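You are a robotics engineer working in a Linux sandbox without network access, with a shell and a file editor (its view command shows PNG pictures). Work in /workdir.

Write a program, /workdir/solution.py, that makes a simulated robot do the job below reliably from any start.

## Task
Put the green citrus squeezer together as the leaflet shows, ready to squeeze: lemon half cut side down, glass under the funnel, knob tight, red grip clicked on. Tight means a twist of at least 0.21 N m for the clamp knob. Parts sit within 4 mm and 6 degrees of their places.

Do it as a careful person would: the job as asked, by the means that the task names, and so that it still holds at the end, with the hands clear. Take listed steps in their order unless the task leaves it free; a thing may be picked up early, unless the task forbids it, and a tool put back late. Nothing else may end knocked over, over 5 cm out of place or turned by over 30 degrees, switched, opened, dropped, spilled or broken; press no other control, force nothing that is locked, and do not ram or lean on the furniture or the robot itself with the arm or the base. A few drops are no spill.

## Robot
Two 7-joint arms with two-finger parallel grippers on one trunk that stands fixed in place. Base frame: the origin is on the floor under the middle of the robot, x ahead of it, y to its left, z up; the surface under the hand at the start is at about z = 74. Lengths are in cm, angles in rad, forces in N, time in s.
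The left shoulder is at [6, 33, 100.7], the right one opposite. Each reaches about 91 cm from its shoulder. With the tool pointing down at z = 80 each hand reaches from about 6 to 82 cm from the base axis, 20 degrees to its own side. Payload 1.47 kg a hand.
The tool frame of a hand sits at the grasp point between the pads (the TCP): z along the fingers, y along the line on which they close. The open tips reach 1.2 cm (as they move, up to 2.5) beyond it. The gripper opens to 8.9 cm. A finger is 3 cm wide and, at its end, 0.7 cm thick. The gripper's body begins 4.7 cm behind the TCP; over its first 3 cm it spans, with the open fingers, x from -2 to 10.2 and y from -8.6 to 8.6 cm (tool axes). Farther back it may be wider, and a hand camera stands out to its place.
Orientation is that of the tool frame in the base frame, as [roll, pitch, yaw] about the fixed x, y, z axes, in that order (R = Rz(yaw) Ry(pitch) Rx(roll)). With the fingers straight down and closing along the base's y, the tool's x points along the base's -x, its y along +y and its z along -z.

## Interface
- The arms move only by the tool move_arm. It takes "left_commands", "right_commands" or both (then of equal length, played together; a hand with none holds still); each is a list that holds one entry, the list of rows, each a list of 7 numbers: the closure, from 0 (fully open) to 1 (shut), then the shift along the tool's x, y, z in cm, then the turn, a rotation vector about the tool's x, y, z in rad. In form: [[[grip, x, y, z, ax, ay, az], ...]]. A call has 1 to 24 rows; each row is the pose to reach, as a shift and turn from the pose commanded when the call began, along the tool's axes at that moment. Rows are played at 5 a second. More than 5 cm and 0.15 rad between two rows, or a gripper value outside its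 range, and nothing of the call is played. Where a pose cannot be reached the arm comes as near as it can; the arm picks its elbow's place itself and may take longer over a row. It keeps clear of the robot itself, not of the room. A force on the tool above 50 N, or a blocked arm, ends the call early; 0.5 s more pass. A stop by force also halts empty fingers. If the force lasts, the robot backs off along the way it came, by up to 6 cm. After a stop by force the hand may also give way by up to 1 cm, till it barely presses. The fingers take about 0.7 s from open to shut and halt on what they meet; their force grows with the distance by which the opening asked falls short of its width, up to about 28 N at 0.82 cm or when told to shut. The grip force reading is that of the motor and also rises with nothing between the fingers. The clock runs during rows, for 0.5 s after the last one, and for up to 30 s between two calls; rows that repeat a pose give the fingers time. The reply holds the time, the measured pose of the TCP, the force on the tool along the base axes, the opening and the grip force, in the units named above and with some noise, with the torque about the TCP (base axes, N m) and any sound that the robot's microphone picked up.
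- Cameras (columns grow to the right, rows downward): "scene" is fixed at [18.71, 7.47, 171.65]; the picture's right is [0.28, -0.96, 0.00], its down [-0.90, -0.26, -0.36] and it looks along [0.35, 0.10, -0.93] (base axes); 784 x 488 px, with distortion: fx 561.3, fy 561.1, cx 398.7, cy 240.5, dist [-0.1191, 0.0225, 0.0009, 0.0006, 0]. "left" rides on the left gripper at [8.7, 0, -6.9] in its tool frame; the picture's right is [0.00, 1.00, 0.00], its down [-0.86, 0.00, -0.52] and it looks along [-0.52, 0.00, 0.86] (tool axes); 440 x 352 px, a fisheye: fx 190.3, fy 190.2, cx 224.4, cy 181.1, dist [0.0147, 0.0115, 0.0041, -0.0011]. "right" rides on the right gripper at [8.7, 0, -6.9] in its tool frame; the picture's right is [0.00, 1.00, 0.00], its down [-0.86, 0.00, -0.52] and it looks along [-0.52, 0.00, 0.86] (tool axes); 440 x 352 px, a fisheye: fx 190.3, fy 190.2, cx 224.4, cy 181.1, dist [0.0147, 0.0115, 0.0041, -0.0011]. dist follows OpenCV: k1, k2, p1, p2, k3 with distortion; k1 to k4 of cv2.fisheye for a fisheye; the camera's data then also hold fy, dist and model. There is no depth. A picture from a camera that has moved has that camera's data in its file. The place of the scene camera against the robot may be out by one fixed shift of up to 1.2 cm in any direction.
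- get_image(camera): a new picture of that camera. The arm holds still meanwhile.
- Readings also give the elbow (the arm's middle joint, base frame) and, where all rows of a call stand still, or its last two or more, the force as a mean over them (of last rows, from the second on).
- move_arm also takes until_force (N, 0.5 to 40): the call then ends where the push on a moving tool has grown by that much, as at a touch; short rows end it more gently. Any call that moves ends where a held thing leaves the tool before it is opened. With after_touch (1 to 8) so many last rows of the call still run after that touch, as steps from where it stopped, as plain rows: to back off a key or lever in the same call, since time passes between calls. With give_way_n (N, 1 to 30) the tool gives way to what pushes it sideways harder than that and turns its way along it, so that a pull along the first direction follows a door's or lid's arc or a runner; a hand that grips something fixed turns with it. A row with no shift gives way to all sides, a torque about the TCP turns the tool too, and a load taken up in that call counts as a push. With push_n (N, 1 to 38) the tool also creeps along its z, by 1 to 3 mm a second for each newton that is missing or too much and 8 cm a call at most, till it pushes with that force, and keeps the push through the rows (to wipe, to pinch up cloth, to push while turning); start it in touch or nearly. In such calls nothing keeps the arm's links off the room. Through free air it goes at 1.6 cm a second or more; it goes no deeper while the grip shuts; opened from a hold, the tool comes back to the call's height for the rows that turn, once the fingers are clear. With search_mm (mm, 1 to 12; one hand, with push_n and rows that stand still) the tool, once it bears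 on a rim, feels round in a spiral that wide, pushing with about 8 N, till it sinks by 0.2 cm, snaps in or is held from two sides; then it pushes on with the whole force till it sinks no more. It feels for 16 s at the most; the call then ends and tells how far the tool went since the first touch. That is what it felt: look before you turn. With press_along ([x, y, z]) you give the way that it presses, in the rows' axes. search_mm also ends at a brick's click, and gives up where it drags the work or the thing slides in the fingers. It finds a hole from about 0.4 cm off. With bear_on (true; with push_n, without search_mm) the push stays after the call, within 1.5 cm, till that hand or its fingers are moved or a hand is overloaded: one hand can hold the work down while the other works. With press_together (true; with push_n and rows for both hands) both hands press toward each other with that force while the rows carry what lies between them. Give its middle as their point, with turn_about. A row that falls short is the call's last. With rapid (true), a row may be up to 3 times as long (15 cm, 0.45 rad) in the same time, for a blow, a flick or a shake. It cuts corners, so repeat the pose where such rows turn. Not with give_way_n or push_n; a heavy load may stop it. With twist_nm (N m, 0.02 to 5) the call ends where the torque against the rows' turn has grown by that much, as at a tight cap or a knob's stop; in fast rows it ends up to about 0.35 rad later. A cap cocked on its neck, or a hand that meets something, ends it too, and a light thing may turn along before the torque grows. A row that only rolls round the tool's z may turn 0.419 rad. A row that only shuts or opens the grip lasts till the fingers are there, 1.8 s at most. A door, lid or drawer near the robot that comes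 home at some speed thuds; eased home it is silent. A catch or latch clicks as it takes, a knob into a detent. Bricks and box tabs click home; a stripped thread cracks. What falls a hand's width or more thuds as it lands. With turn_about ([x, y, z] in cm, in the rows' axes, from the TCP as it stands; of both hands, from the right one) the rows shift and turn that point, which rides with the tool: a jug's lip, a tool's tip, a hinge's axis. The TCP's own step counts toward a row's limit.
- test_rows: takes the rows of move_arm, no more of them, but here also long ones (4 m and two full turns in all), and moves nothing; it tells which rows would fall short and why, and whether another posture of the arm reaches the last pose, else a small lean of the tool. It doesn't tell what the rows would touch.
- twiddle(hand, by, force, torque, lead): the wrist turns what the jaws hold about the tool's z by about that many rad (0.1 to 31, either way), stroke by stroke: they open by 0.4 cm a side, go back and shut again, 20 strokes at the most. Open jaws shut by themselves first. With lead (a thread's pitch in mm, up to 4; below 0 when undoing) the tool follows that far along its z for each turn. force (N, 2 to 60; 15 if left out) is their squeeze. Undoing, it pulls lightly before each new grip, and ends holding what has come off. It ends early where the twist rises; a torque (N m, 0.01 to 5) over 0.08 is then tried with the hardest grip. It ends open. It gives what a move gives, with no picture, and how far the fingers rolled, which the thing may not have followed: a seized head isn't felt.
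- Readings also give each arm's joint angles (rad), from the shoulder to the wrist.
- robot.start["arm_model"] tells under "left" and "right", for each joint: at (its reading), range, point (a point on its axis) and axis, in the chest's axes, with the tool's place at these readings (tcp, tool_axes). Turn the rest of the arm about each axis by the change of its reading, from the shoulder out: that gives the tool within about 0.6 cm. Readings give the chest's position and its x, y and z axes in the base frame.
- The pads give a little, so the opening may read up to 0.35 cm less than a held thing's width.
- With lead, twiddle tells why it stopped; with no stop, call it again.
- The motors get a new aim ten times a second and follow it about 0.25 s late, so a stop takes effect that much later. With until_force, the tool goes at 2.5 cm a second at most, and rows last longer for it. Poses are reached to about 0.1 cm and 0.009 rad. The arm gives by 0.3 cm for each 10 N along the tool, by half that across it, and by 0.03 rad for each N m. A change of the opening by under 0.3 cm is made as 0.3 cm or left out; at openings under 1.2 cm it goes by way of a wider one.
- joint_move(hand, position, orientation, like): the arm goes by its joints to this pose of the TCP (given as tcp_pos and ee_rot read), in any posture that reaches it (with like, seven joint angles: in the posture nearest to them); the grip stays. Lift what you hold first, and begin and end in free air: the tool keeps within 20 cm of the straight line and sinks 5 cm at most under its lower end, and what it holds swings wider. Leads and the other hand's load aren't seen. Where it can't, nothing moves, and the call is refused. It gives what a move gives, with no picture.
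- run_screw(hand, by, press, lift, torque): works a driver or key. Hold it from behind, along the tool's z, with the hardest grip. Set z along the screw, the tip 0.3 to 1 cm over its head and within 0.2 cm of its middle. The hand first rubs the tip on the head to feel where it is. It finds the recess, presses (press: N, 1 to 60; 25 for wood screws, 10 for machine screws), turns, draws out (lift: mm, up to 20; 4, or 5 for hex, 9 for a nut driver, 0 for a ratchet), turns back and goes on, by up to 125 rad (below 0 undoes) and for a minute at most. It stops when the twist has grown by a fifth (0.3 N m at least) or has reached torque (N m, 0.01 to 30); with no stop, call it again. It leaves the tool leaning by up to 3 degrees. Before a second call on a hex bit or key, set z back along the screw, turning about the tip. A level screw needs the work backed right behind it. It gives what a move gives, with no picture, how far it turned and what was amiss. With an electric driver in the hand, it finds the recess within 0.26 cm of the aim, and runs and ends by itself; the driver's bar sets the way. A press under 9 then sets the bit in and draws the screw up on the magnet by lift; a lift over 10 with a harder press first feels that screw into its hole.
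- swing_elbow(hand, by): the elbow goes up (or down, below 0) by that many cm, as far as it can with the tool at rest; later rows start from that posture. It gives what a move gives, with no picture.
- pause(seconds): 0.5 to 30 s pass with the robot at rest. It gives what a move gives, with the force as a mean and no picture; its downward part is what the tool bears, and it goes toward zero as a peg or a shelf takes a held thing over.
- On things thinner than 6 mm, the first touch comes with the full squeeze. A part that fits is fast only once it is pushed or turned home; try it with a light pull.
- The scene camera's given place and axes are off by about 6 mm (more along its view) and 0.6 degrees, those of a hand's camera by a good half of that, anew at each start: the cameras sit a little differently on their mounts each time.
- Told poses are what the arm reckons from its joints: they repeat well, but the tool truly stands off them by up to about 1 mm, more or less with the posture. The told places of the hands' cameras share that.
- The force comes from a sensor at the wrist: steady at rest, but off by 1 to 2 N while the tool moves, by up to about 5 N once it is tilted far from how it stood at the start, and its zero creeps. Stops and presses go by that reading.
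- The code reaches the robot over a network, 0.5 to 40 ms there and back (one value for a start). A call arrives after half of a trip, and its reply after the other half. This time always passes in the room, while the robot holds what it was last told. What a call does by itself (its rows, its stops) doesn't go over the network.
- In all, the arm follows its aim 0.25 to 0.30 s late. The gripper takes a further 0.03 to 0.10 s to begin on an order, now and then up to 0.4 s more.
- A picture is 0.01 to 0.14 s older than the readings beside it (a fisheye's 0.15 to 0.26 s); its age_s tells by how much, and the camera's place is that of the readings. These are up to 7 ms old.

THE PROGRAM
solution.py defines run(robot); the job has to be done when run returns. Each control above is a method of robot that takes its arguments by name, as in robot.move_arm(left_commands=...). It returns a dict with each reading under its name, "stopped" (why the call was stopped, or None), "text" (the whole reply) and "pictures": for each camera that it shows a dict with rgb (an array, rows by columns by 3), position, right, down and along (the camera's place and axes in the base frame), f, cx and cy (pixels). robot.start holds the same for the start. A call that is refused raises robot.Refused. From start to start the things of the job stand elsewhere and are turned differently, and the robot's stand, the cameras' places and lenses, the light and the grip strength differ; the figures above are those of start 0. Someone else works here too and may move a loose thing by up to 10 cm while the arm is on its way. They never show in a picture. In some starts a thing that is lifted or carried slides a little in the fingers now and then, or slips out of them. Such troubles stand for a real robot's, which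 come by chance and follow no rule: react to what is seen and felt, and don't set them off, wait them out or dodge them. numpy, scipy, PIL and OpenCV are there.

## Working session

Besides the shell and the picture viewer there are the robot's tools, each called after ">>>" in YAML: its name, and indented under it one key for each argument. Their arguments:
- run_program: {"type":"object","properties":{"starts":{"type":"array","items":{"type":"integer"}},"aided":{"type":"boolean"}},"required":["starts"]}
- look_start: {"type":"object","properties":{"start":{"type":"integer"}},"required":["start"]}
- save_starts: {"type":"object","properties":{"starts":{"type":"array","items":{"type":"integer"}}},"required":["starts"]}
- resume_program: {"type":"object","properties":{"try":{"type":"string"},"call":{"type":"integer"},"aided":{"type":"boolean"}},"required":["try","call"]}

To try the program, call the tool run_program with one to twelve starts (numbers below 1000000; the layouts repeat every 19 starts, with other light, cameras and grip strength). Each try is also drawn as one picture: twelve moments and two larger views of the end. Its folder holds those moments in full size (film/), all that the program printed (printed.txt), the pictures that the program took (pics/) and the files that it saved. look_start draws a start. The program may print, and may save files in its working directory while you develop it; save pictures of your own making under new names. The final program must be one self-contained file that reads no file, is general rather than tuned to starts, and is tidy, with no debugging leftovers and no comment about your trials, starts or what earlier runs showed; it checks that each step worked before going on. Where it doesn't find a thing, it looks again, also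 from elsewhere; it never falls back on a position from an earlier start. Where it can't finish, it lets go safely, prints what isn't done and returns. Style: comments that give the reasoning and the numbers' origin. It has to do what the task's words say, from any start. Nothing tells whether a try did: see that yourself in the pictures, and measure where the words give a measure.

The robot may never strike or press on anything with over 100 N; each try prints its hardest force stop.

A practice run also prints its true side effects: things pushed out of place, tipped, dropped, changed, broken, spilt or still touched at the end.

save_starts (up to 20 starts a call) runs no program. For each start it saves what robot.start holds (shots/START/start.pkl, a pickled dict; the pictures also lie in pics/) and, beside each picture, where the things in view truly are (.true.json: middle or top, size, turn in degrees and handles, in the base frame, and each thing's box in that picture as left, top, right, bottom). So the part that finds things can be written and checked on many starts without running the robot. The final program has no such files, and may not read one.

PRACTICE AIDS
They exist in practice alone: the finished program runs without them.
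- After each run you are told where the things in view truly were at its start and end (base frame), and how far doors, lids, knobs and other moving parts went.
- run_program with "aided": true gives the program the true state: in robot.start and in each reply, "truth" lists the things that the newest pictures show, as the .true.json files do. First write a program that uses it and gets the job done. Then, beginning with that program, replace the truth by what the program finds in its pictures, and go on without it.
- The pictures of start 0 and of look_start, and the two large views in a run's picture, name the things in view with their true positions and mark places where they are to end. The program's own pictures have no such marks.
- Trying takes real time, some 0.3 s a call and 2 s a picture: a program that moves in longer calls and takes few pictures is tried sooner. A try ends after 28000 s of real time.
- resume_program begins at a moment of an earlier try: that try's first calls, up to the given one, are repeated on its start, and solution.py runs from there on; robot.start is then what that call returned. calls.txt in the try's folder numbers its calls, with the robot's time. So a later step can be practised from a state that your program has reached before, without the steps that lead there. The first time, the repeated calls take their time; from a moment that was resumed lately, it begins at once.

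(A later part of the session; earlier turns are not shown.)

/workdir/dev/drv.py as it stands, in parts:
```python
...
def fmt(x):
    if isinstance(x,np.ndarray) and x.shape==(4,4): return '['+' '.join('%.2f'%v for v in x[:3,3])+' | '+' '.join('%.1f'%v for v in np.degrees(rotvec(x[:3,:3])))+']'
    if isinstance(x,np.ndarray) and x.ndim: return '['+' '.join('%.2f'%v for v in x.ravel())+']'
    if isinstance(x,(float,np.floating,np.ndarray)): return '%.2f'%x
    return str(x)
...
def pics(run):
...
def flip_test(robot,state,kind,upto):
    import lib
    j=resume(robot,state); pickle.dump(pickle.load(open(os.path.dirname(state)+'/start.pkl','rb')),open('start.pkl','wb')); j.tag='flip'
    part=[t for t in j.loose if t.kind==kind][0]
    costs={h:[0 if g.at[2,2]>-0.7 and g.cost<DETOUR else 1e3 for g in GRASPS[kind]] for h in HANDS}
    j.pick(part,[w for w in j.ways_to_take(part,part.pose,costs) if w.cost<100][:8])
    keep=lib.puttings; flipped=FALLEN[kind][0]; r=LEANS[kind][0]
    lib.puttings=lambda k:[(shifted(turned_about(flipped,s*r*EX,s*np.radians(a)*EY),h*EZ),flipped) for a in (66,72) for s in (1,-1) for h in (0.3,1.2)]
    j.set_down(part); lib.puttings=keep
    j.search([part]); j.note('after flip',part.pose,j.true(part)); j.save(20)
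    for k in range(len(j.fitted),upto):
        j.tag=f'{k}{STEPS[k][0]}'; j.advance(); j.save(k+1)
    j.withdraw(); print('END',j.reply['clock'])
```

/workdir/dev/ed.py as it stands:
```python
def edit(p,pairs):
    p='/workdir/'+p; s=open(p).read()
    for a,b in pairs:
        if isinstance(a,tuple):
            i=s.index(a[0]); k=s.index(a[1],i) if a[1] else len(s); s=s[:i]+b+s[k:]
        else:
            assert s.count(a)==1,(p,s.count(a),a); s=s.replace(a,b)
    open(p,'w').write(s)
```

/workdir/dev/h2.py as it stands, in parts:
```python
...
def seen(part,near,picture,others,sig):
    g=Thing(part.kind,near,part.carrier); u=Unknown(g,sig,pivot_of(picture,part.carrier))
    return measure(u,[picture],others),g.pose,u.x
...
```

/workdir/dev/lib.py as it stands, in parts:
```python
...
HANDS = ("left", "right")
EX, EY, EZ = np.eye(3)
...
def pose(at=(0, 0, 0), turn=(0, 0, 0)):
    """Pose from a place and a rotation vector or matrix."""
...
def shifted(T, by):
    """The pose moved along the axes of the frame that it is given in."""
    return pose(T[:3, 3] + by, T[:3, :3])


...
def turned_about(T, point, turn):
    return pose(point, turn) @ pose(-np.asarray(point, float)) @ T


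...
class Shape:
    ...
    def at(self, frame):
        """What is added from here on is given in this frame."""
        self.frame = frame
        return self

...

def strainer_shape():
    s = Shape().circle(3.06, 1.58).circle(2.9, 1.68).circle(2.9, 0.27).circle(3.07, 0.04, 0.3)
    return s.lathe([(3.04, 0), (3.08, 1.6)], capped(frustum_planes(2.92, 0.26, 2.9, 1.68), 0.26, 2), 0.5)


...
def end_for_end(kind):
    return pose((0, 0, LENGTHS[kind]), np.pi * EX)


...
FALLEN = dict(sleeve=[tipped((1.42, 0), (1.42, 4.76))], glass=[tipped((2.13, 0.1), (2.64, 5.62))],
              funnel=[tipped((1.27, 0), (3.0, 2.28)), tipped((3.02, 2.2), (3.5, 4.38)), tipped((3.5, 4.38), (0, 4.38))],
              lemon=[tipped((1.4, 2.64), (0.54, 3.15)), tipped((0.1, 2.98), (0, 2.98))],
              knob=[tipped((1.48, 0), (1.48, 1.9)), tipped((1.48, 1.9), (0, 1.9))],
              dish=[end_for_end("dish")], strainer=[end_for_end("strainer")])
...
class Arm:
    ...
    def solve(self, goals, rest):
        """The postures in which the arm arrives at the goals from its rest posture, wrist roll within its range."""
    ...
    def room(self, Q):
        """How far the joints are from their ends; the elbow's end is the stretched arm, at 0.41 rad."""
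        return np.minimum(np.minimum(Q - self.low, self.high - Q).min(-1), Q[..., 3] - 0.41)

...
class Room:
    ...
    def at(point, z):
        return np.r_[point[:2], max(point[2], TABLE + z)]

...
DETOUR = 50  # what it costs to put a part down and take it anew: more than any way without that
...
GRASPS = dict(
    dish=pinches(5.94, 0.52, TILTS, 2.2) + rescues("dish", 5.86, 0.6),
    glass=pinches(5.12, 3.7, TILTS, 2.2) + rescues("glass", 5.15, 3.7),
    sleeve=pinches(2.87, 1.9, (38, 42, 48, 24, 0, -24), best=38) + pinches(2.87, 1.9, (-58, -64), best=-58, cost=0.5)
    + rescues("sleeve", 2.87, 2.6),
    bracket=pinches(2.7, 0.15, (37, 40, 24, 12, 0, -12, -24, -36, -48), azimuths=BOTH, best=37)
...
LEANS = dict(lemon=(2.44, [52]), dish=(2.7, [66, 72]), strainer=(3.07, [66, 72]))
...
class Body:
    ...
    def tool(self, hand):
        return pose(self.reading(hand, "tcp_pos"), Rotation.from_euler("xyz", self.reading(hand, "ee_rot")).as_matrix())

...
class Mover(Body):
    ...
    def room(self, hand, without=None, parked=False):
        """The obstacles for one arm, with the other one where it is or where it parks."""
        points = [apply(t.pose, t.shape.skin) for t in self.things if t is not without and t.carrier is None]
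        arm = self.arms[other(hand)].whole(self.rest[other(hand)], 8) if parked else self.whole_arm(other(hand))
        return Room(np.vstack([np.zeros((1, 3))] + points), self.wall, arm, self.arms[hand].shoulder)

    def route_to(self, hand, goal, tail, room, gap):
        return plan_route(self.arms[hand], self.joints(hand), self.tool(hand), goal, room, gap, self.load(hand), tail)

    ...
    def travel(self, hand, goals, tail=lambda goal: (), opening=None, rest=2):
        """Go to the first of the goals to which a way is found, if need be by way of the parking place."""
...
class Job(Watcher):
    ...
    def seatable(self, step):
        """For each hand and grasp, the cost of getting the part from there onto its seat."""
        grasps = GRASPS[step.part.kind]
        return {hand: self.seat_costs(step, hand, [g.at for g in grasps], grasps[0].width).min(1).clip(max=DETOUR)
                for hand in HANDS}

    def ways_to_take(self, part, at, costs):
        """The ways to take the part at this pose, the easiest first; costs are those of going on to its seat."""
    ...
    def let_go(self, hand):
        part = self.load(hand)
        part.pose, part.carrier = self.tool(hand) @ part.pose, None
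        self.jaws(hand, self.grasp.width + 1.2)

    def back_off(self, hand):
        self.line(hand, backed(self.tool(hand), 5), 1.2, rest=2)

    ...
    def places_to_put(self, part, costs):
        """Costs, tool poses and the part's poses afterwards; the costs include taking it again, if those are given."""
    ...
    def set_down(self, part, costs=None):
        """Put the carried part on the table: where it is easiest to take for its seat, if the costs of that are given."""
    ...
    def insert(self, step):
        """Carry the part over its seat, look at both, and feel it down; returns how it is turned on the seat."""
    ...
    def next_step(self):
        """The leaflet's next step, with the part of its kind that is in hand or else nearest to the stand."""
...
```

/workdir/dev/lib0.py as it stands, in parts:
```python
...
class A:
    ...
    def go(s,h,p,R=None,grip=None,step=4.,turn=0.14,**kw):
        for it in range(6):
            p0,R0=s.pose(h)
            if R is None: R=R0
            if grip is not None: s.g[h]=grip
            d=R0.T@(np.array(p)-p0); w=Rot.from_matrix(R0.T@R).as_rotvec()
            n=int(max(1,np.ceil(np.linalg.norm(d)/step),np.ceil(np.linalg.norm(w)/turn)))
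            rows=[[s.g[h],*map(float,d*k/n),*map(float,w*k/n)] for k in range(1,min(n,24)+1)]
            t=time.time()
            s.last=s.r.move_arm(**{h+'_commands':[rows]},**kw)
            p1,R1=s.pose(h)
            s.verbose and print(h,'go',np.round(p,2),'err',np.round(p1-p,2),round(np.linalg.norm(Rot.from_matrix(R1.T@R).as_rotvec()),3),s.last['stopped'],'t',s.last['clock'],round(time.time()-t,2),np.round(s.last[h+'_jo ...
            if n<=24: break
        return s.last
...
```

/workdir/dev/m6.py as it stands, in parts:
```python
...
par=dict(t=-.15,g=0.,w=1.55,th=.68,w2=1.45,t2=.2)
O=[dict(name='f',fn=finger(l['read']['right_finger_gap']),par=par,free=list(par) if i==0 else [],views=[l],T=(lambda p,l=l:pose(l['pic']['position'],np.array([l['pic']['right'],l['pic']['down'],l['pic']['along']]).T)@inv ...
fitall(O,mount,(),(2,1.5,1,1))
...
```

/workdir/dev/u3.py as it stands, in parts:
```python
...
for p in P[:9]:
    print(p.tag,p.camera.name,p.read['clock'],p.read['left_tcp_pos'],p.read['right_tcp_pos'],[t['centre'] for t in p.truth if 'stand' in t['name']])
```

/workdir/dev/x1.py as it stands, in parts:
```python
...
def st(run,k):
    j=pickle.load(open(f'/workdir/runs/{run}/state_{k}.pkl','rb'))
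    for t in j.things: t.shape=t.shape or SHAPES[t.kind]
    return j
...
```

```bash
cd /workdir && cat dev/x1.py; cat dev/r1.py; cat src/80_mover.py
```

```text
from drv import *
def st(run,k):
    j=pickle.load(open(f'/workdir/runs/{run}/state_{k}.pkl','rb'))
    for t in j.things: t.shape=t.shape or SHAPES[t.kind]
    return j
if __name__=='__main__':
  b,P=pics('024_start0')
  last=None
  for n,p in P.items():
    t=[t['centre'] for t in p.truth if 'stand' in t['name']]
    if t and t[0]!=last: print(n,p.tag,p.call,p.read['clock'],t,p.tools[p.camera.name][:3,3]); last=t[0]
  j=st('024_start0',0); step=j.step(*STEPS[0]); print(j.seatable(step))
"""regression of find on recorded surveys"""
import sys; sys.path.insert(0,'/workdir/dev')
from drv import *
import lib
for run in sys.argv[1:]:
    b,P=pics(run); ps=[p for p in P.values() if p.tag=='survey']
    for p in ps: p.camera.fix=[q for q in ps if q.camera.name==p.camera.name][-1].camera.fix
    truth=[]
    for t in [t for p in ps[::-1] for t in p.truth or []]:
        if not any(u['name']==t['name'] and np.linalg.norm(np.subtract(u['centre'],t['centre']))<1 for u in truth): truth.append(t)
    class W(Watcher):
        def __init__(s): s.things=[t for t in ps[-1].things if t.kind in('stand','leaflet')]; s.others=None; s.rest=ps[12:]; s.rounds=0
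        def closer_views(s,places):
            r,s.rest=s.rest,[]; s.rounds+=1; return [TopView(p) for p in r]
    w=W(); t0=time.process_time(); views=[TopView(p) for p in ps[:12]]
    found=w.find([k for k,_,_ in STEPS],views)
    bad=[]
    for f in found:
        d=min([np.linalg.norm((np.array(t['centre'])-f.middle)[:2]) for t in truth if NAMES.get(t['name'])==f.kind] or [99])
        if d>0.6: bad.append((f.kind,round(d,1),f.middle.round()))
    left=[k for k,_,_ in STEPS]
    for f in found: left.remove(f.kind)
    lf=find_leaflet(views[:4]); l0=[t for t in w.things if t.kind=='leaflet'][0]
    print(run,len(ps),'cpu',round(time.process_time()-t0),'rounds',w.rounds,'missing',left,'bad',bad,'leaf',lf and np.abs(lf.pose-l0.pose)[:2,3].round(1),flush=True)


# ---------------------------------------------------------------- getting about

def view_pose(target, distance, azimuth, tilt):
    """The tool pose whose camera sees the target 9 degrees above the picture's middle, clear of the fingers."""
    R = pointing(azimuth, tilt)
    along = R @ CAMERA_MOUNT[:3, :3] @ unit([0, -0.16, 1])
    return pose(target - along * distance - R @ CAMERA_MOUNT[:3, 3], R)


REST = np.array([0, -0.26, 0, 2.04, 0, 1.35, 0])  # elbow up, fingers down: the arms' posture at the start
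CLEAR_HEIGHT = TABLE + 30  # a TCP this high passes over stand and leaflet


class Mover(Body):
    """Moves the hands round what is known to stand on the table."""

    def __init__(self, robot):
        super().__init__(robot)
        self.things = []
        self.wall = 92.0  # the nearest that the room's wall is taken to be until the leaflet has been found
        self.parks = {h: [pose((36, 50 * side(h), TABLE + 34), pointing(a * side(h), 0)) for a in (-1, 2, -2, 3)]
                      for h in HANDS}
        self.rest = {h: self.arms[h].solve(self.parks[h][0][None], REST)[0][0] for h in HANDS}

    def load(self, hand):
        return next((t for t in self.things if t.carrier == hand), None)

    def room(self, hand, without=None, parked=False):
        """The obstacles for one arm, with the other one where it is or where it parks."""
        points = [apply(t.pose, t.shape.skin) for t in self.things if t is not without and t.carrier is None]
        arm = self.arms[other(hand)].whole(self.rest[other(hand)], 8) if parked else self.whole_arm(other(hand))
        return Room(np.vstack([np.zeros((1, 3))] + points), self.wall, arm, self.arms[hand].shoulder)

    def route_to(self, hand, goal, tail, room, gap):
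        return plan_route(self.arms[hand], self.joints(hand), self.tool(hand), goal, room, gap, self.load(hand), tail)

    def drive(self, hand, path, room, opening=None, rest=0):
        """Play a planned path, at half speed where the hand is near a thing or low enough to meet an unseen one."""
        arm, gap, load = self.arms[hand], self.gap(hand), self.load(hand)
        joints, _, clear = follow(arm, self.joints(hand)[None], [path], room, gap, load)
        middles, radii, _ = arm.balls(joints[0], gap, load)
        slow = (clear[0] < 2.5) | ((middles[..., 2] - radii).min(1) < TABLE + 10)
        rows = [T for a, b, gently in zip([self.tool(hand)] + path, path, slow)
                for T in straight(a, b, 1.6 if gently else 4, 0.08 if gently else 0.14)]
        return self.play(hand, rows + rows[-1:] * rest, opening)

    def travel(self, hand, goals, tail=lambda goal: (), opening=None, rest=2):
        """Go to the first of the goals to which a way is found, if need be by way of the parking place."""
        gap = max(self.gap(hand), opening or 0)
        for detour in (True,) if bent_back(self.joints(hand)) and not self.load(hand) else (False, True):
            if detour:
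                self.park(hand, afresh=True)
            room = self.room(hand)
            for goal in goals:
                path = self.route_to(hand, goal, tail(goal), room, gap)
                if path is not None:
                    if self.drive(hand, path, room, opening, rest):
                        self.give_way(hand)
                        raise Stuck(f"the {hand} hand met something on its way")
                    return goal
        raise NoWay(f"no way for the {hand} hand")

    def give_way(self, hand):
        """After an unforeseen touch: 3 cm along the push, and upward."""
        force = self.reading(hand, "contact_force")
        self.line(hand, shifted(self.tool(hand), 2 * unit(force) * (np.linalg.norm(force) > 4) + EZ), 0.8)

    def parked(self, hand):
        return np.linalg.norm(self.tool(hand)[:3, 3] - self.parks[hand][0][:3, 3]) < 1.5

    def park(self, hand, afresh=False):
        """Take a hand out of the other's way; afresh also undoes what the elbow has drifted."""
        for _ in range(6):
            bent = bent_back(self.joints(hand))
            if self.parked(hand) and not bent:
                break
            room = self.room(hand)
            paths = (self.route_to(hand, goal, (), room, self.gap(hand)) for goal in self.parks[hand])
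            path = (bent and self.unbending(hand, room)) or next(filter(None, paths), None)
            if path is None:
                self.feel(hand, 3 * EZ - 3 * self.tool(hand)[:3, 2])  # out of the corner that it is in
            elif self.drive(hand, path, room):
                self.give_way(hand)
        if not self.parked(hand):
            raise Stuck(f"the {hand} hand can't leave the table")
        if np.abs(self.joints(hand) - self.rest[hand])[:6].max() > (0.3 if afresh else 0.7):
            goal = self.parks[hand][0]
            try:
                self.do("joint_move", hand=hand, position=goal[:3, 3].tolist(), like=self.rest[hand].tolist(),
                        orientation=Rotation.from_matrix(goal[:3, :3]).as_euler("xyz").tolist())
            except NoWay:
                self.note("REFUSED", self.joints(hand))
                pass  # the posture that the arm has will do

    def unbending(self, hand, room):
        """A path to the parking place for a wrist that is bent back: right through its straight posture, then round.

        Where that would meet something, some of the upper joints go to their rest first.
        """
        arm, here, rest = self.arms[hand], self.joints(hand), self.rest[hand]
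        for first in ([1, 3], [], [1], [0, 1, 2, 3]):
            via = np.where(np.isin(range(7), first), rest, here)
            stops = [here, via, np.r_[via[:5], 0.8, via[6]], rest]
            way = [np.linspace(a, b, 2 + int(np.linalg.norm(b - a) / 0.08))[1:] for a, b in zip(stops, stops[1:])]
            path = list(arm.forward(np.vstack(way))[2])
            joints, _, clear = follow(arm, here[None], [path], room, self.gap(hand), self.load(hand))
            if clear.min() > np.clip(clear[0, 0] - 0.1, 1, 2) and not bent_back(joints[0, -1]):
                return path
        return None

    def radial(self, hand, point):
        x, y = np.asarray(point)[:2] - self.arms[hand].shoulder[:2]
        return np.arctan2(y, x)

    def views(self, hand, target, distance, azimuth, tilt, margin=2.0):
        """Poses for a look at the target that the arm can take, the nearest to the wished one first."""
        arm, room = self.arms[hand], self.room(hand, parked=True)
        options = np.array(list(product((0, 4, 9), np.arange(-6, 7) * 0.25, (0, -0.2, 0.2, -0.4, 0.4))))
        poses = np.array([view_pose(target, distance + d, azimuth + a, tilt + t) for d, a, t in options])
        Q, error = arm.solve(poses, self.rest[hand])
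        cost = np.abs(options) @ (0.15, 1.5, 2) + 2 * (1 - np.minimum(arm.room(Q) / 0.5, 1)) ** 2
        good = np.flatnonzero((error < 0.1) & (arm.room(Q) > 0.15))
        if len(good):
            good = good[room.clearance(*arm.balls(Q[good], FULL_GAP, self.load(hand))) > margin]
        return list(poses[good[np.argsort(cost[good])][:4]])

    def look(self, hand, target, distance, azimuth, tilt, margin=2.0):
        """A picture of the target from about there, in a list; none where the arm can't get there."""
        goals = self.views(hand, target, distance, azimuth, tilt, margin)
        if not goals:
            return []
        self.park(other(hand))
        try:
            self.travel(hand, goals)
        except Stuck:
            return []
        return [self.snap(hand)]
```

```bash
cd /workdir && cat src/60_body.py | sed -n 1,99p; sed -n '/^def follow/,$p' src/50_arm.py
```

```text
# ---------------------------------------------------------------- the robot

class Stuck(Exception):
    """A step can't be done as things are."""


class NoWay(Stuck):
    """No path was found; nothing has been touched."""


class Body:
    """The robot's controls in terms of poses in the base frame, and its newest readings."""

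    def __init__(self, robot):
        self.robot, self.reply = robot, robot.start
        self.arms = {hand: Arm(robot.start, hand) for hand in HANDS}
        self.cameras = {hand: Camera(hand) for hand in HANDS}
        self.closure = dict.fromkeys(HANDS, 0.0)
        self.sounds = []

    def do(self, control, **arguments):
        try:
            self.reply = getattr(self.robot, control)(**arguments)
        except self.robot.Refused as refusal:
            raise NoWay(f"{control} was refused: {refusal}") from None
        if self.reply.get("heard"):
            self.sounds.append(str(self.reply["heard"]))
        return self.reply

    def reading(self, hand, name):
        return np.array(self.reply[f"{hand}_{name}"], float)

    def tool(self, hand):
        return pose(self.reading(hand, "tcp_pos"), Rotation.from_euler("xyz", self.reading(hand, "ee_rot")).as_matrix())

    def gap(self, hand):
        return max(0.0, float(self.reading(hand, "finger_gap")))

    def joints(self, hand):
        return self.reading(hand, "joint angles")

    def whole_arm(self, hand):
        return self.arms[hand].whole(self.joints(hand), self.gap(hand))

    def play(self, hand, poses, opening=None, **options):
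        """Take the tool through the poses; returns why it was stopped, or None."""
        if opening is not None:
            self.closure[hand] = float(np.clip(1 - opening / FULL_GAP, 0, 1))
        poses = list(poses)
        while poses:
            here = self.tool(hand)
            poses = straight(here, poses[0], 4.5, 0.14) + poses[1:]
            steps = np.array([np.r_[T[:3, 3], rotvec(T[:3, :3])] for T in (inv(here) @ T for T in poses[:24])])
            # Far from a call's first pose the rotation vectors spread: begin anew before they pass the limit.
            wide = np.flatnonzero(np.linalg.norm(np.diff(steps[:, 3:], axis=0), axis=1) > 0.148)
            count = wide[0] + 1 if len(wide) else len(steps)
            rows = [[self.closure[hand], *map(float, step)] for step in steps[:count]]
            if self.do("move_arm", **{f"{hand}_commands": [rows]}, **options)["stopped"]:
                return self.reply["stopped"]
            poses = poses[count:]
        return None

    def line(self, hand, goal, step=ROW_SHIFT, rest=0, **options):
        """Go straight to the goal in rows of that step, and stand there for some rows more."""
        return self.play(hand, straight(self.tool(hand), goal, step) + [goal] * rest, **options)

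    def feel(self, hand, way, enough=0.15, force=4.0):
        """Go slowly along the way until something is met; returns the distance that is left.

        A stop takes effect a row late: rows of 2.5 mm keep what that adds under 20 N, and they are half as long over
        the last stretch, where a touch is expected and is enough. Before that a stop counts only when it repeats,
        as the force reading wanders while the tool moves.
        """
        end, left = self.tool(hand)[:3, 3] + way, np.linalg.norm(way)
        for attempt in range(10):
            here, near, goal = (shifted(self.tool(hand), far * unit(way)) for far in (0, max(left - enough, 0), left))
            stopped = self.play(hand, straight(here, near, 0.25) + straight(near, goal, 0.125), until_force=force)
            before, left = left, (end - self.tool(hand)[:3, 3]) @ unit(way)
            if not stopped or left < enough or (attempt and before - left < 0.15):
                break
        return left

    def settle(self, hand, goal):
        """Go to the goal, and once more for what the arm fell short."""
        return self.line(hand, goal, 1.2) or self.line(hand, goal)

    def jaws(self, hand, opening):
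        return self.play(hand, [self.tool(hand)], opening)

    def stand_still(self, hand):
        """Two rows at rest: the forces are then given as a mean, and a picture shows the tool where it is."""
        return self.play(hand, [self.tool(hand)] * 2)

    def snap(self, name):
        data = self.robot.get_image(camera=name)["pictures"][name]
        return Picture(data, self.cameras[name], {h: self.tool(h) for h in HANDS}, {h: self.gap(h) for h in HANDS},
                       {h: self.whole_arm(h) for h in HANDS})
def follow(arm, Q, paths, room, gap, load, free_roll=False):
    """Track several paths at once. Returns, per path and pose, joints, tracking error and clearance."""
    n = max(map(len, paths))
    goals = np.array([list(p) + [p[-1]] * (n - len(p)) for p in paths])
    joints, errors = np.empty((len(paths), n, 7)), np.empty((len(paths), n))
    for k in range(n):
        Q, errors[:, k] = arm.track(Q, goals[:, k], 3, free_roll)
        joints[:, k] = Q
    clear = np.full(errors.shape, -9.0)
    for i in np.flatnonzero(errors.max(1) < 0.2):
        m = len(paths[i])
        clear[i, :m] = room.clearance(*arm.balls(joints[i, :m], gap, load))
        clear[i, m:] = clear[i, m - 1]
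    return joints, errors, clear


def plan_route(arm, q, a, b, room, gap, load, tail=()):
    """The shortest of many ways from a to b that the arm can follow, and from whose end it can go on along tail."""
    ways = turnings(a, b)
    here = room.clearance(*arm.balls(q[None], gap, load))[0]
    for batch in via_choices(a, b):
        paths = [route(a, b, vias, way) for vias in batch for way in ways]
        joints, _, clear = follow(arm, np.tile(q, (len(paths), 1)), paths, room, gap, load)
        for i in np.argsort([len(p) for p in paths] + 50 * bent_back(joints[:, -1]), kind="stable"):
            places = np.array([T[:3, 3] for T in paths[i]])
            n, there = len(places), clear[i, len(places) - 1]
            # 1.2 cm to spare, except where the way has to begin or end closer than that.
            needed = np.min([np.full(n, 1.2), here - 0.1 + 0.1 * np.linalg.norm(places - a[:3, 3], axis=1),
                             max(there, 0.15) - 0.1 + 0.1 * np.linalg.norm(places - b[:3, 3], axis=1)], 0)
            jump = np.abs(np.diff(np.vstack([q, joints[i, :n]]), axis=0)).max()
            slack = min(0.045, arm.room(q) - 0.01)
            if (clear[i, :n] < needed).any() or jump > 0.45 or arm.room(joints[i, :n]).min() < slack:
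                continue
            if len(tail):
                after, error, free = follow(arm, joints[i, n - 1:n], [tail], room, gap, None)
                if error.max() > 0.1 or free.min() < -0.1 or arm.room(after).min() < 0.04:
                    continue
            return paths[i]
    return None
```

```bash
cd /workdir && cat > dev/u1.py <<'E'
"""offline: which rescue grasps can turn a flipped dish/strainer over"""
from x1 import *
def setarm(j,h,T,gap):
    Q,e=j.arms[h].solve(T[None],j.rest[h]); j.reply[h+'_joint angles']=Q[0]; j.reply[h+'_tcp_pos']=T[:3,3]; j.reply[h+'_ee_rot']=Rotation.from_matrix(T[:3,:3]).as_euler('xyz'); j.reply[h+'_finger_gap']=gap
for run in sys.argv[1:]:
  for kind,k in (('dish',0),('strainer',5)):
    j=st(run,k); part=[t for t in j.loose if t.kind==kind][0]; flipped=part.pose@end_for_end(kind); part.pose=flipped
    for h in HANDS: setarm(j,h,j.parks[h][0],8)
    step=j.next_step(); costs=j.seatable(step); ways=j.ways_to_take(part,part.pose,costs); seen=set()
    print(run,kind,part.pose[:2,3].round(),len(ways))
    for w in ways:
        i=GRASPS[kind].index(w.grasp)
        if (w.hand,i) in seen or len(seen)>3: continue
        seen.add((w.hand,i)); T=flipped@w.turn@w.grasp.at; j.grasp=w.grasp
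        setarm(j,w.hand,shifted(T,4*EZ),w.grasp.width); part.pose,part.carrier=inv(w.grasp.at),w.hand
        t0=time.time(); places=sorted(j.places_to_put(part,costs),key=lambda p:p[0])[:4]
        res=[(round(c,1),int(lies[2,2]),j.route_to(w.hand,shifted(tool,2.5*EZ),(),j.room(w.hand),w.grasp.width) is not None, round(np.degrees(np.arccos(-tool[2,2])))) for c,tool,lies in places]
        print('   ',w.hand,i-len(TILTS),round(np.degrees(np.arccos(-T[2,2]))),round(w.cost,1),res,round(time.time()-t0),flush=True)
        part.pose,part.carrier=flipped,None; setarm(j,w.hand,j.parks[w.hand][0],8)
E
cd dev; export OMP_NUM_THREADS=1 OPENBLAS_NUM_THREADS=1; python3 u1.py 045_start104 045_start100 045_start101 2>&1 | sed 's/np.float64//g'
```

```text
045_start104 dish [38. -4.] 48
    right 0 60 121.2 [((12.5), 1, True, 48), ((12.5), 1, True, 48), ((12.7), 1, True, 48)] 3
    right 6 60 121.2 [((12.6), 1, True, 48), ((12.6), 1, True, 48), ((12.7), 1, True, 48)] 2
    left 0 60 121.2 [((12.6), 1, True, 48), ((12.6), 1, True, 48), ((12.6), 1, True, 48)] 3
    left 6 60 121.2 [((12.5), 1, True, 48), ((12.5), 1, True, 48), ((12.6), 1, True, 48)] 2
045_start104 strainer [ 61. -37.] 24
    right 0 60 121.1 [((12.8), 1, True, 48), ((12.8), 1, True, 48), ((12.8), 1, True, 48)] 2
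    right 6 60 121.1 [((12.8), 1, True, 48), ((12.9), 1, True, 48), ((12.9), 1, True, 48)] 2
    right 1 50 122.8 [((127.5), -1, True, 50), ((127.5), -1, True, 50), ((127.6), -1, True, 50), ((127.7), -1, True, 50)] 15
    right 7 50 122.8 [((127.6), -1, True, 50), ((127.6), -1, True, 50), ((127.6), -1, True, 50), ((127.7), -1, True, 50)] 15
045_start100 dish [39. 15.] 48
    right 0 60 121.3 [((13.0), 1, True, 48), ((13.2), 1, True, 48), ((13.3), 1, True, 48)] 2
    right 6 60 121.3 [((12.8), 1, True, 48), ((13.1), 1, True, 48), ((13.1), 1, True, 48)] 2
    left 0 60 122.9 [((12.4), 1, True, 48), ((12.5), 1, True, 48), ((12.6), 1, True, 48)] 2
    left 6 60 122.9 [((12.6), 1, True, 48), ((12.6), 1, True, 48), ((12.6), 1, True, 48)] 2
045_start100 strainer [ 36. -12.] 48
    left 0 60 121.3 [((13.1), 1, True, 48), ((13.2), 1, True, 48), ((13.3), 1, True, 48)] 2
    left 6 60 121.3 [((13.2), 1, True, 48), ((13.2), 1, True, 48), ((13.3), 1, True, 48)] 2
    right 0 60 121.3 [((13.0), 1, True, 48), ((13.0), 1, True, 48), ((13.0), 1, True, 48)] 2
    right 6 60 121.3 [((12.8), 1, True, 48), ((12.8), 1, True, 48), ((12.9), 1, True, 48)] 2
045_start101 dish [42. 46.] 30
    left 0 60 121.7 [((12.4), 1, True, 48), ((12.5), 1, True, 48), ((12.5), 1, True, 48)] 1
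    left 6 60 121.7 [((12.4), 1, True, 48), ((12.4), 1, True, 48), ((12.5), 1, True, 48)] 1
    right 6 60 122.1 [((13.1), 1, True, 48), ((14.1), 1, True, 48), ((14.6), 1, True, 48)] 2
    right 0 60 122.1 [((13.2), 1, True, 48), ((14.2), 1, True, 48), ((14.7), 1, True, 48)] 2
045_start101 strainer [39.  8.] 48
    right 0 60 121.2 [((13.1), 1, True, 48), ((13.4), 1, True, 48), ((13.6), 1, True, 48)] 2
    right 6 60 121.2 [((13.0), 1, True, 48), ((13.3), 1, True, 48), ((13.5), 1, True, 48)] 2
    left 0 60 121.4 [((12.8), 1, True, 48), ((12.8), 1, True, 48), ((12.8), 1, True, 48)] 3
    left 6 60 121.4 [((12.8), 1, True, 48), ((12.8), 1, True, 48), ((12.9), 1, True, 48)] 3
```

```bash
cd /workdir && sed -i 's/0 if g.at\[2,2\]>-0.7 and g.cost<DETOUR/0 if g.at[2,2]>-0.55 and g.cost<DETOUR/' dev/drv.py && cat > solution.py <<'E'
import os
os.environ['OMP_NUM_THREADS']=os.environ['OPENBLAS_NUM_THREADS']='1'
import sys; sys.path.insert(0,'/workdir/dev')
from drv import *
def run(robot): flip_test(robot,'/workdir/runs/045_start104/state_5.pkl','strainer',7)
E
```

```text
(no output)
```

>>> resume_program:
  try: "045_start104"
  call: 167
  aided: true

```text
start 104: the program ran to its end; ended at 617 s after 104 calls; force stops 0; side effects: none; picture: runs/053_start104/film.png
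truly, at the start (base frame, cm): squeezer stand middle [52.0, -1.9, 85.8], turned 168.0 degrees; drip dish middle [37.5, -4.0, 74.7], turned -37.0 degrees; juice glass middle [46.8, 13.3, 76.8], turned -68.0 degrees; spacer sleeve middle [62.0, -20.6, 76.4], turned 133.0 degrees; spacer sleeve middle [48.5, 27.6, 76.4], turned -171.0 degrees; funnel bracket middle [67.4, 14.2, 74.9], turned 179.0 degrees; juice funnel middle [67.3, 0.9, 76.2], turned 132.0 degrees; round strainer middle [60.9, -37.3, 74.8], turned 137.0 degrees; small lemon half middle [41.3, -38.1, 75.7], turned 76.0 degrees; squeezer head middle [46.9, -26.2, 78.1], turned -66.0 degrees; lever rod middle [70.3, -25.6, 74.7], turned 98.0 degrees; clamp knob middle [40.7, -14.3, 75.0], turned 113.0 degrees; lever grip middle [64.4, -8.2, 75.2], turned -82.0 degrees; crank knob middle [41.2, 40.5, 75.6], turned -90.0 degrees; crown nut middle [50.2, 40.5, 74.8], turned -90.0 degrees; thumb nut middle [50.2, 47.0, 74.6], turned -90.0 degrees
truly, at the end (base frame, cm): squeezer stand middle [52.0, -1.9, 85.8], turned 168.0 degrees; drip dish middle [52.3, -0.4, 76.1], turned -169.0 degrees; juice glass middle [52.3, -0.3, 78.5], turned -146.0 degrees; spacer sleeve middle [51.1, -6.5, 81.2], turned 107.0 degrees; spacer sleeve middle [48.5, 27.6, 76.4], turned -171.0 degrees; funnel bracket middle [51.9, -2.2, 84.4], turned 168.0 degrees; juice funnel middle [52.3, -0.4, 84.2], turned 74.0 degrees; round strainer middle [52.3, -0.4, 86.6], turned -145.0 degrees; small lemon half middle [52.2, -0.2, 87.7], turned 62.0 degrees; squeezer head middle [46.9, -26.2, 78.1], turned -66.0 degrees; lever rod middle [70.3, -25.6, 74.7], turned 98.0 degrees; clamp knob middle [40.7, -14.3, 75.0], turned 113.0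 degrees; lever grip middle [64.4, -8.2, 75.2], turned -82.0 degrees; mill paddle middle [40.2, 51.0, 78.7], turned -90.0 degrees; crank knob middle [41.2, 40.5, 75.6], turned -90.0 degrees; thumb nut middle [50.2, 52.5, 74.6], turned -90.0 degrees
END 617.2
```

```bash
cd /workdir && cut -c1-220 runs/053_start104/notes.txt | grep -v eased; tail -5 runs/053_start104/printed.txt
```

```text
 169 p43     400 reach strainer right 0 2 [62.66 -30.72 80.41] tilt 59.99 cost 2.17
 170 p44     400 hover strainer 0.70 [0.02 0.12 -0.04 | 0.0 -0.0 -0.0]
 170 p44     400        true-mine [-0.12 -0.18 -0.05] yaw 137.0 tilt 0
 170 p44     400   near lemon 0.92 36.11
 170 p44     400   near head 0.71 298.11
 170 p44     400   near rod 0.00 0.00
 174 p44     409 closed strainer 6.16 27.20
 178 p46     411 hold 168.41 169.37 [-0.07 0.00 0.03 | -0.0 0.6 -0.0] [-0.05 0.00 0.04]
 178 p46     411        true-mine [-0.03 -0.15 0.07] yaw 137.0 tilt 0
 182 p46     429      >> move_arm {'stopped': "stopped in row 13 (right hand): the force on the tool changed by as much as was asked; the commanded pose now lies on the row's line, as far along as the tool got", 'stopped
 183 p46     430      >> move_arm {'stopped': "stopped in row 3 (right hand): the force on the tool changed by as much as was asked; the commanded pose now lies on the row's line, as far along as the tool got", 'stopped 
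 198 p50     470 faced [50.17 -44.37 74.01 | -0.0 0.0 0.0]
 198 p50     470 after flip [50.17 -44.37 74.01 | -0.0 0.0 0.0] true-mine [-0.07 -0.03 -0.05] yaw -58.0 tilt 0
 198 p50     470 == state 20 call 198 cpu 3
 204 p52     488 host funnel 2 0.65 [0.07 0.08 -0.00 | 0.7 -1.5 -0.0]
 206 p52     498 reach strainer right 8 8 [51.12 -44.47 83.51] tilt 8.31 cost 1.14
 207 p53     498 hover strainer 0.75 [-0.09 -0.03 0.05 | 0.0 0.0 0.0]
 207 p53     498        true-mine [0.02 -0.00 -0.10] yaw -58.0 tilt 0
 207 p53     498   near lemon 0.80 27.93
 207 p53     498   near head 0.63 257.81
 211 p53     506 closed strainer 6.21 27.30
 215 p55     509 hold 139.03 140.81 [0.00 -0.00 -0.03 | 0.0 0.1 -0.0] [0.01 -0.00 -0.03]
 215 p55     509        true-mine [0.10 0.03 -0.08] yaw -58.0 tilt 0
 218 p56     518 hold 109.06 109.48 [-0.00 0.00 -0.02 | 0.1 0.2 -0.0] [0.01 -0.00 -0.02]
 218 p56     518        true-mine [0.04 -0.10 -0.05] yaw -145.0 tilt 2
 218 p56     518 stand 0.66 0.67 275.31 [0.02 -0.00 0.01]
 232 p57     532 seated 1 0.75 [0.05 -0.01 0.17] 2.22
 237 p59     545 seated 3 0.74 [0.04 -0.06 0.21] 1.98
 237 p59     545        true-mine [0.01 -0.07 0.09] yaw -146.0 tilt 2 | stand true-mine [-0.01 -0.07 -0.25] yaw 168.0 tilt 0
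 237 p59     545 == state 6 call 237 cpu 5
 238 p59     552 reach lemon right 0 8 [41.21 -37.98 82.84] tilt 0.15 cost 1.55
 239 p60     552 hover lemon 0.89 [-0.02 -0.20 -0.02 | -0.0 -0.0 0.0]
 239 p60     552        true-mine [-0.02 0.11 0.22] yaw 76.0 tilt 0
 239 p60     552   near head 0.61 292.19
 248 p60     564 closed lemon 4.80 10.50
 252 p62     567 hold 41.52 45.36 [0.02 -0.00 -0.01 | -0.0 -1.7 0.0] [-0.01 -0.00 -0.01]
 252 p62     567        true-mine [-0.08 0.03 0.17] yaw 76.0 tilt 0
 255 p63     575 hold 45.85 53.21 [0.08 -0.00 0.03 | 0.0 -2.6 0.0] [0.04 -0.00 0.02]
 255 p63     575        true-mine [-0.06 0.09 0.15] yaw 64.0 tilt 0
 255 p63     575 stand 0.74 0.82 188.37 [-0.08 -0.04 -0.00]
 258 p63     578 lowered 1.49 [0.20 0.30 2.00]
 261 p64     581 seated 1 0.72 [-0.09 0.08 0.10] 0.00
 268 p66     603 seated 3 0.73 [-0.12 0.14 0.11] 0.00
 268 p66     603        true-mine [-0.14 0.15 0.24] yaw 62.0 tilt 2 | stand true-mine [-0.01 -0.07 -0.25] yaw 168.0 tilt 0
 268 p66     603 == state 7 call 268 cpu 8
END 617.2
```

```bash
cd /workdir && python3 - <<'E'
import sys; sys.path.insert(0,'dev')
from ed import edit
edit('dev/drv.py',[('''for a in (66,72) for s in (1,-1) for h in (0.3,1.2)]
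    j.set_down(part); lib.puttings=keep''','''for a in (50,56) for s in (1,-1) for h in (2,3,4,5)]
    h=part.carrier; places=sorted(j.places_to_put(part,None),key=lambda p:p[0])[:6]; j.travel(h,[p[1] for p in places]); j.let_go(h); j.back_off(h); lib.puttings=keep''')])
E
```

```text
(no output)
```

>>> resume_program:
  try: "045_start104"
  call: 167
  aided: true

```text
start 104: the program ran to its end; ended at 617 s after 101 calls; force stops 0; side effects: none; picture: runs/054_start104/film.png
truly, at the start (base frame, cm): squeezer stand middle [52.0, -1.9, 85.8], turned 168.0 degrees; drip dish middle [37.5, -4.0, 74.7], turned -37.0 degrees; juice glass middle [46.8, 13.3, 76.8], turned -68.0 degrees; spacer sleeve middle [62.0, -20.6, 76.4], turned 133.0 degrees; spacer sleeve middle [48.5, 27.6, 76.4], turned -171.0 degrees; funnel bracket middle [67.4, 14.2, 74.9], turned 179.0 degrees; juice funnel middle [67.3, 0.9, 76.2], turned 132.0 degrees; round strainer middle [60.9, -37.3, 74.8], turned 137.0 degrees; small lemon half middle [41.3, -38.1, 75.7], turned 76.0 degrees; squeezer head middle [46.9, -26.2, 78.1], turned -66.0 degrees; lever rod middle [70.3, -25.6, 74.7], turned 98.0 degrees; clamp knob middle [40.7, -14.3, 75.0], turned 113.0 degrees; lever grip middle [64.4, -8.2, 75.2], turned -82.0 degrees; crank knob middle [41.2, 40.5, 75.6], turned -90.0 degrees; crown nut middle [50.2, 40.5, 74.8], turned -90.0 degrees; thumb nut middle [50.2, 47.0, 74.6], turned -90.0 degrees
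truly, at the end (base frame, cm): squeezer stand middle [52.0, -1.9, 85.8], turned 168.0 degrees; drip dish middle [52.3, -0.4, 76.1], turned -169.0 degrees; juice glass middle [52.3, -0.3, 78.5], turned -146.0 degrees; spacer sleeve middle [51.1, -6.5, 81.2], turned 107.0 degrees; spacer sleeve middle [48.5, 27.6, 76.4], turned -171.0 degrees; funnel bracket middle [51.9, -2.2, 84.4], turned 168.0 degrees; juice funnel middle [52.3, -0.4, 84.2], turned 74.0 degrees; round strainer middle [52.4, -0.3, 86.6], turned 79.0 degrees; small lemon half middle [52.1, -0.3, 87.7], turned -147.0 degrees; squeezer head middle [46.9, -26.2, 78.1], turned -66.0 degrees; lever rod middle [70.3, -25.6, 74.7], turned 98.0 degrees; clamp knob middle [40.7, -14.3, 75.0], turned 113.0 degrees; lever grip middle [64.4, -8.2, 75.2], turned -82.0 degrees; mill paddle middle [40.2, 51.0, 78.7], turned -90.0 degrees; crank knob middle [41.2, 40.5, 75.6], turned -90.0 degrees; thumb nut middle [50.2, 52.5, 74.6], turned -90.0 degrees
END 617.0
```

```bash
cd /workdir && cut -c1-220 runs/054_start104/notes.txt | grep -v "eased\|near\|>>"; tail -5 runs/054_start104/printed.txt
```

```text
 169 p43     400 reach strainer right 0 2 [62.64 -30.77 80.43] tilt 60.10 cost 2.17
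 170 p44     400 hover strainer 0.70 [0.00 0.15 -0.04 | 0.0 0.0 -0.0]
 170 p44     400        true-mine [-0.09 -0.21 -0.06] yaw 137.0 tilt 0
 174 p44     409 closed strainer 6.16 28.40
 178 p46     412 hold 165.09 165.69 [-0.05 -0.00 0.02 | -0.0 0.5 -0.0] [-0.04 0.00 0.03]
 178 p46     412        true-mine [-0.08 -0.13 0.05] yaw 137.0 tilt 0
 196 p50     466 faced [50.09 -45.20 74.02 | -0.0 0.0 0.0]
 196 p50     466 after flip [50.09 -45.20 74.02 | -0.0 0.0 0.0] true-mine [0.01 -0.00 -0.06] yaw -54.0 tilt 0
 196 p50     466 == state 20 call 196 cpu 3
 202 p52     484 host funnel 2 0.65 [0.07 0.12 -0.00 | 0.7 -1.5 0.0]
 204 p52     495 reach strainer right 8 8 [51.07 -45.28 83.39] tilt 8.20 cost 1.14
 205 p53     495 hover strainer 0.76 [-0.11 -0.05 0.03 | 0.0 0.0 0.0]
 205 p53     495        true-mine [0.11 0.04 -0.09] yaw -54.0 tilt 0
 209 p53     503 closed strainer 6.24 27.50
 213 p55     506 hold 143.41 146.54 [0.01 0.00 -0.02 | 0.0 0.1 -0.0] [0.01 0.00 -0.02]
 213 p55     506        true-mine [0.07 -0.01 -0.07] yaw -54.0 tilt 0
 216 p56     515 hold 118.96 125.92 [0.03 -0.00 0.03 | 0.1 -0.5 -0.0] [0.01 -0.01 0.03]
 216 p56     515        true-mine [-0.06 0.08 -0.06] yaw 79.0 tilt 2
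 216 p56     515 stand 0.69 0.73 214.22 [-0.01 -0.05 0.01]
 229 p57     528 seated 1 0.70 [-0.03 0.01 0.23] 1.91
 236 p59     550 seated 3 0.71 [-0.00 -0.01 0.18] 1.71
 236 p59     550        true-mine [-0.00 0.05 0.08] yaw 79.0 tilt 2 | stand true-mine [-0.01 -0.07 -0.25] yaw 168.0 tilt 0
 236 p59     550 == state 6 call 236 cpu 6
 237 p59     557 reach lemon right 0 8 [41.43 -38.04 82.80] tilt 0.29 cost 1.47
 238 p60     557 hover lemon 0.89 [-0.01 -0.19 -0.02 | -0.0 -0.0 0.0]
 238 p60     557        true-mine [-0.03 0.10 0.22] yaw 76.0 tilt 0
 247 p60     570 closed lemon 4.77 9.40
 251 p62     573 hold 43.61 47.17 [0.05 0.00 -0.01 | -0.0 -2.6 -0.0] [0.00 0.00 -0.01]
 251 p62     573        true-mine [-0.14 0.11 0.24] yaw 76.0 tilt 0
 254 p63     583 hold 19.66 29.38 [0.06 0.01 0.12 | -0.0 -2.8 -0.0] [0.02 0.01 0.11]
 254 p63     583        true-mine [-0.13 -0.06 0.04] yaw -148.0 tilt 4
 254 p63     583 stand 0.62 0.64 272.91 [0.01 0.02 0.01]
 257 p63     586 lowered 1.55 [-0.40 0.10 -0.70]
 260 p64     589 seated 1 0.74 [-0.16 0.08 0.07] 0.00
 265 p66     602 seated 3 0.74 [-0.17 -0.00 0.13] 0.00
 265 p66     602        true-mine [-0.23 0.04 0.24] yaw -147.0 tilt 2 | stand true-mine [-0.01 -0.07 -0.25] yaw 168.0 tilt 0
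 265 p66     602 == state 7 call 265 cpu 9
END 617.0
```

```bash
cd /workdir && sed -n 1,30p runs/054_start104/calls.txt | cut -c1-200; tail -90 runs/054_start104/calls.txt | head -22 | cut -c1-200; cat > /tmp/a.py <<'E'
import sys; sys.path.insert(0,'/workdir/dev')
from drv import *
b,P=pics('054_start104')
ims=[P[n].data['rgb'] for n in (46,47,48,49,50,53)]
cv2.imwrite('/workdir/v/q.png',np.vstack([np.hstack(ims[:3]),np.hstack(ims[3:])])[...,::-1])
E
python3 /tmp/a.py
```

```text
1 1.0 s move_arm
2 2.3 s move_arm
3 7.7 s move_arm
4 11.6 s move_arm
5 12.8 s joint_move
6 18.2 s move_arm
7 22.2 s move_arm
8 24.5 s move_arm
9 24.5 s get_image
10 27.5 s move_arm
11 27.5 s get_image
12 31.5 s move_arm
13 33.7 s move_arm
14 33.7 s get_image
15 36.7 s move_arm
16 36.7 s get_image
17 40.9 s move_arm
18 40.9 s get_image
19 44.5 s move_arm
20 44.5 s get_image
21 50.0 s move_arm
22 55.4 s move_arm
23 56.1 s move_arm
24 56.1 s get_image
25 59.3 s move_arm
26 59.3 s get_image
27 64.8 s move_arm
28 68.6 s move_arm
29 73.4 s move_arm
30 73.4 s get_image
179 417.8 s move_arm
180 423.1 s move_arm
181 426.0 s move_arm
182 427.0 s move_arm
183 428.9 s move_arm
184 434.4 s move_arm
185 435.5 s move_arm
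186 435.5 s get_image
187 438.7 s move_arm
188 438.7 s get_image
189 444.8 s move_arm
190 448.1 s move_arm
191 448.2 s get_image
192 453.7 s move_arm
193 459.0 s move_arm
194 464.3 s move_arm
195 465.7 s move_arm
196 465.7 s get_image
197 471.2 s move_arm
198 473.5 s move_arm
199 473.5 s get_image
200 479.1 s move_arm
```

View /workdir/v/q.png

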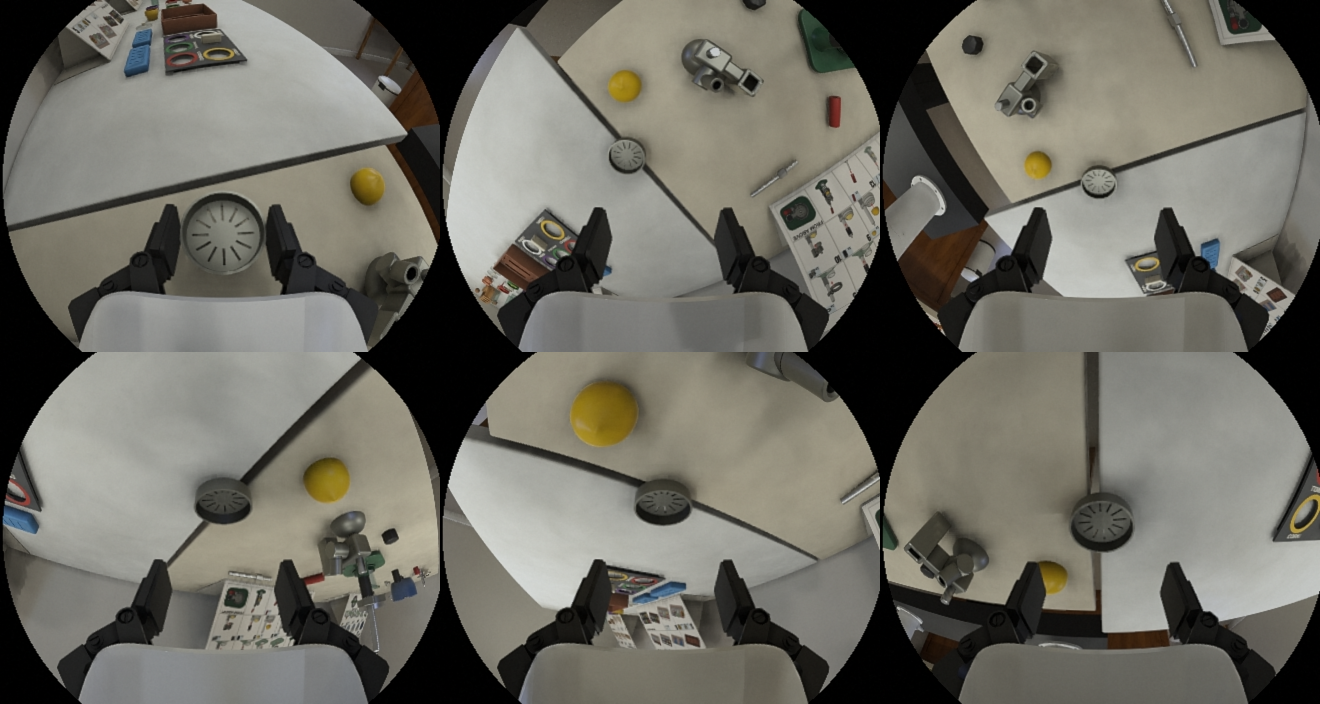

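View /workdir/runs/054_start104/film.png

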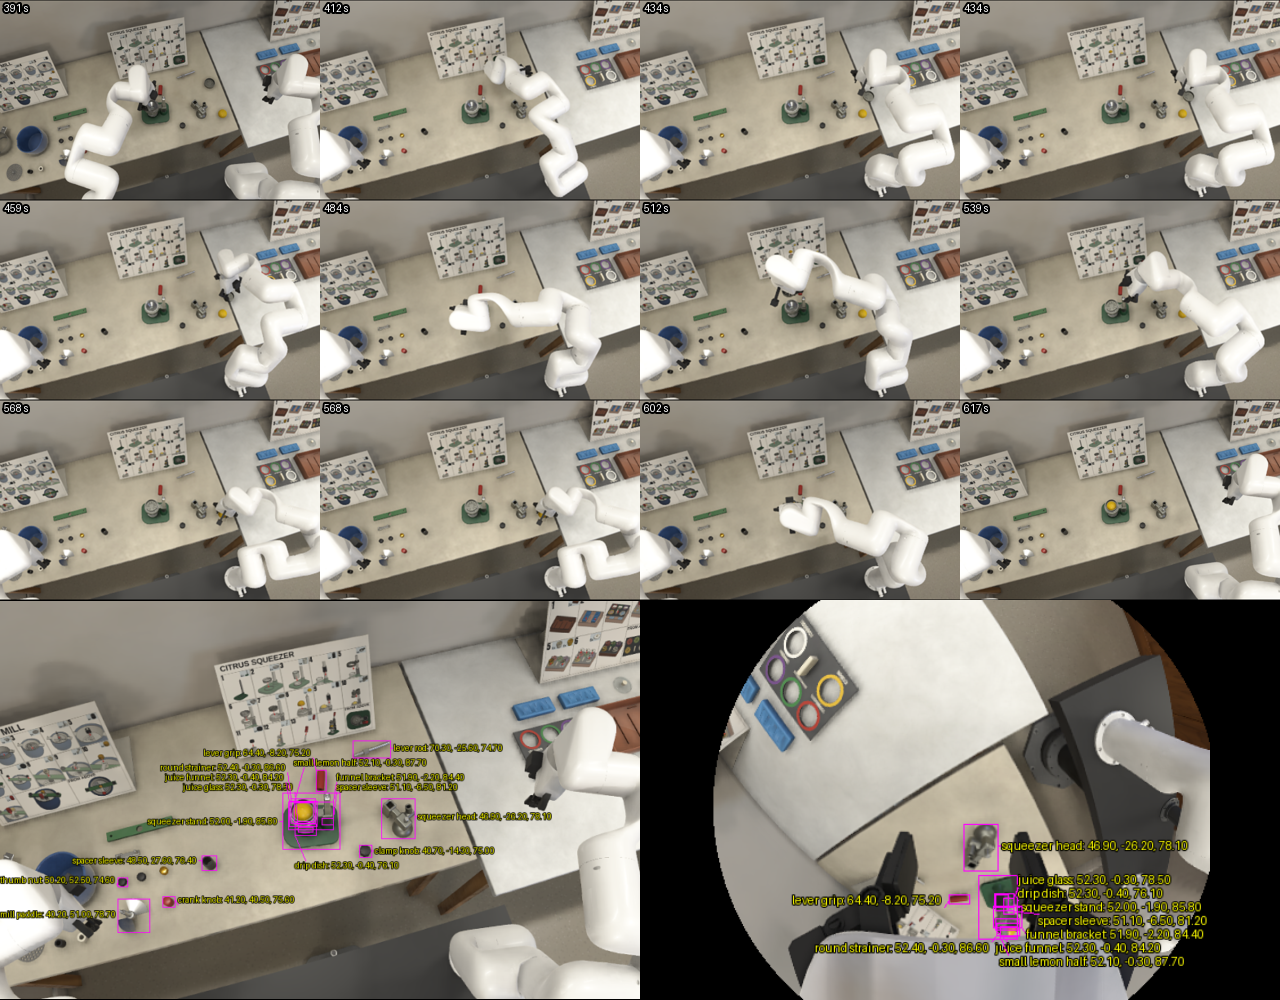

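```bash
cd /workdir && cat > /tmp/a.py <<'E'
import sys; sys.path.insert(0,'/workdir/dev')
from x1 import *
import lib
from u1 import setarm
j=st('045_start104',5); kind='strainer'; part=[t for t in j.loose if t.kind==kind][0]
costs={h:[0 if g.at[2,2]>-0.55 and g.cost<DETOUR else 1e3 for g in GRASPS[kind]] for h in HANDS}
w=j.ways_to_take(part,part.pose,costs)[0]; T=part.pose@w.turn@w.grasp.at; j.grasp=w.grasp
setarm(j,'left',j.parks['left'][0],8); setarm(j,w.hand,shifted(T,4*EZ),6); part.pose,part.carrier=inv(w.grasp.at),w.hand
flipped=FALLEN[kind][0]; r=LEANS[kind][0]
lib.puttings=lambda k:[(shifted(turned_about(flipped,s*r*EX,s*np.radians(a)*EY),h*EZ),flipped) for a in (50,56) for s in (1,-1) for h in (2,3,4,5)]
for c,tool,lies in sorted(j.places_to_put(part,None),key=lambda p:p[0])[:6]: print(c,fmt(tool),(tool@part.pose)[:3,2].round(2),(tool@part.pose)[:3,3].round(1))
cv2.imwrite('/workdir/v/q.png',np.uint8(j.top*255))
E
cd dev; python3 /tmp/a.py
```

```text
26.36286016376331 [54.21 -37.63 81.63 | 113.7 65.6 -71.0] [ 0.41  0.72 -0.56] [ 52.6 -40.4  82.5]
26.502719671673397 [54.00 -38.43 81.63 | -88.0 88.0 55.0] [-0.   -0.83 -0.56] [ 54.  -35.3  82.5]
26.50814766864295 [53.79 -38.37 81.63 | -59.8 103.6 37.4] [-0.41 -0.72 -0.56] [ 55.4 -35.6  82.5]
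```

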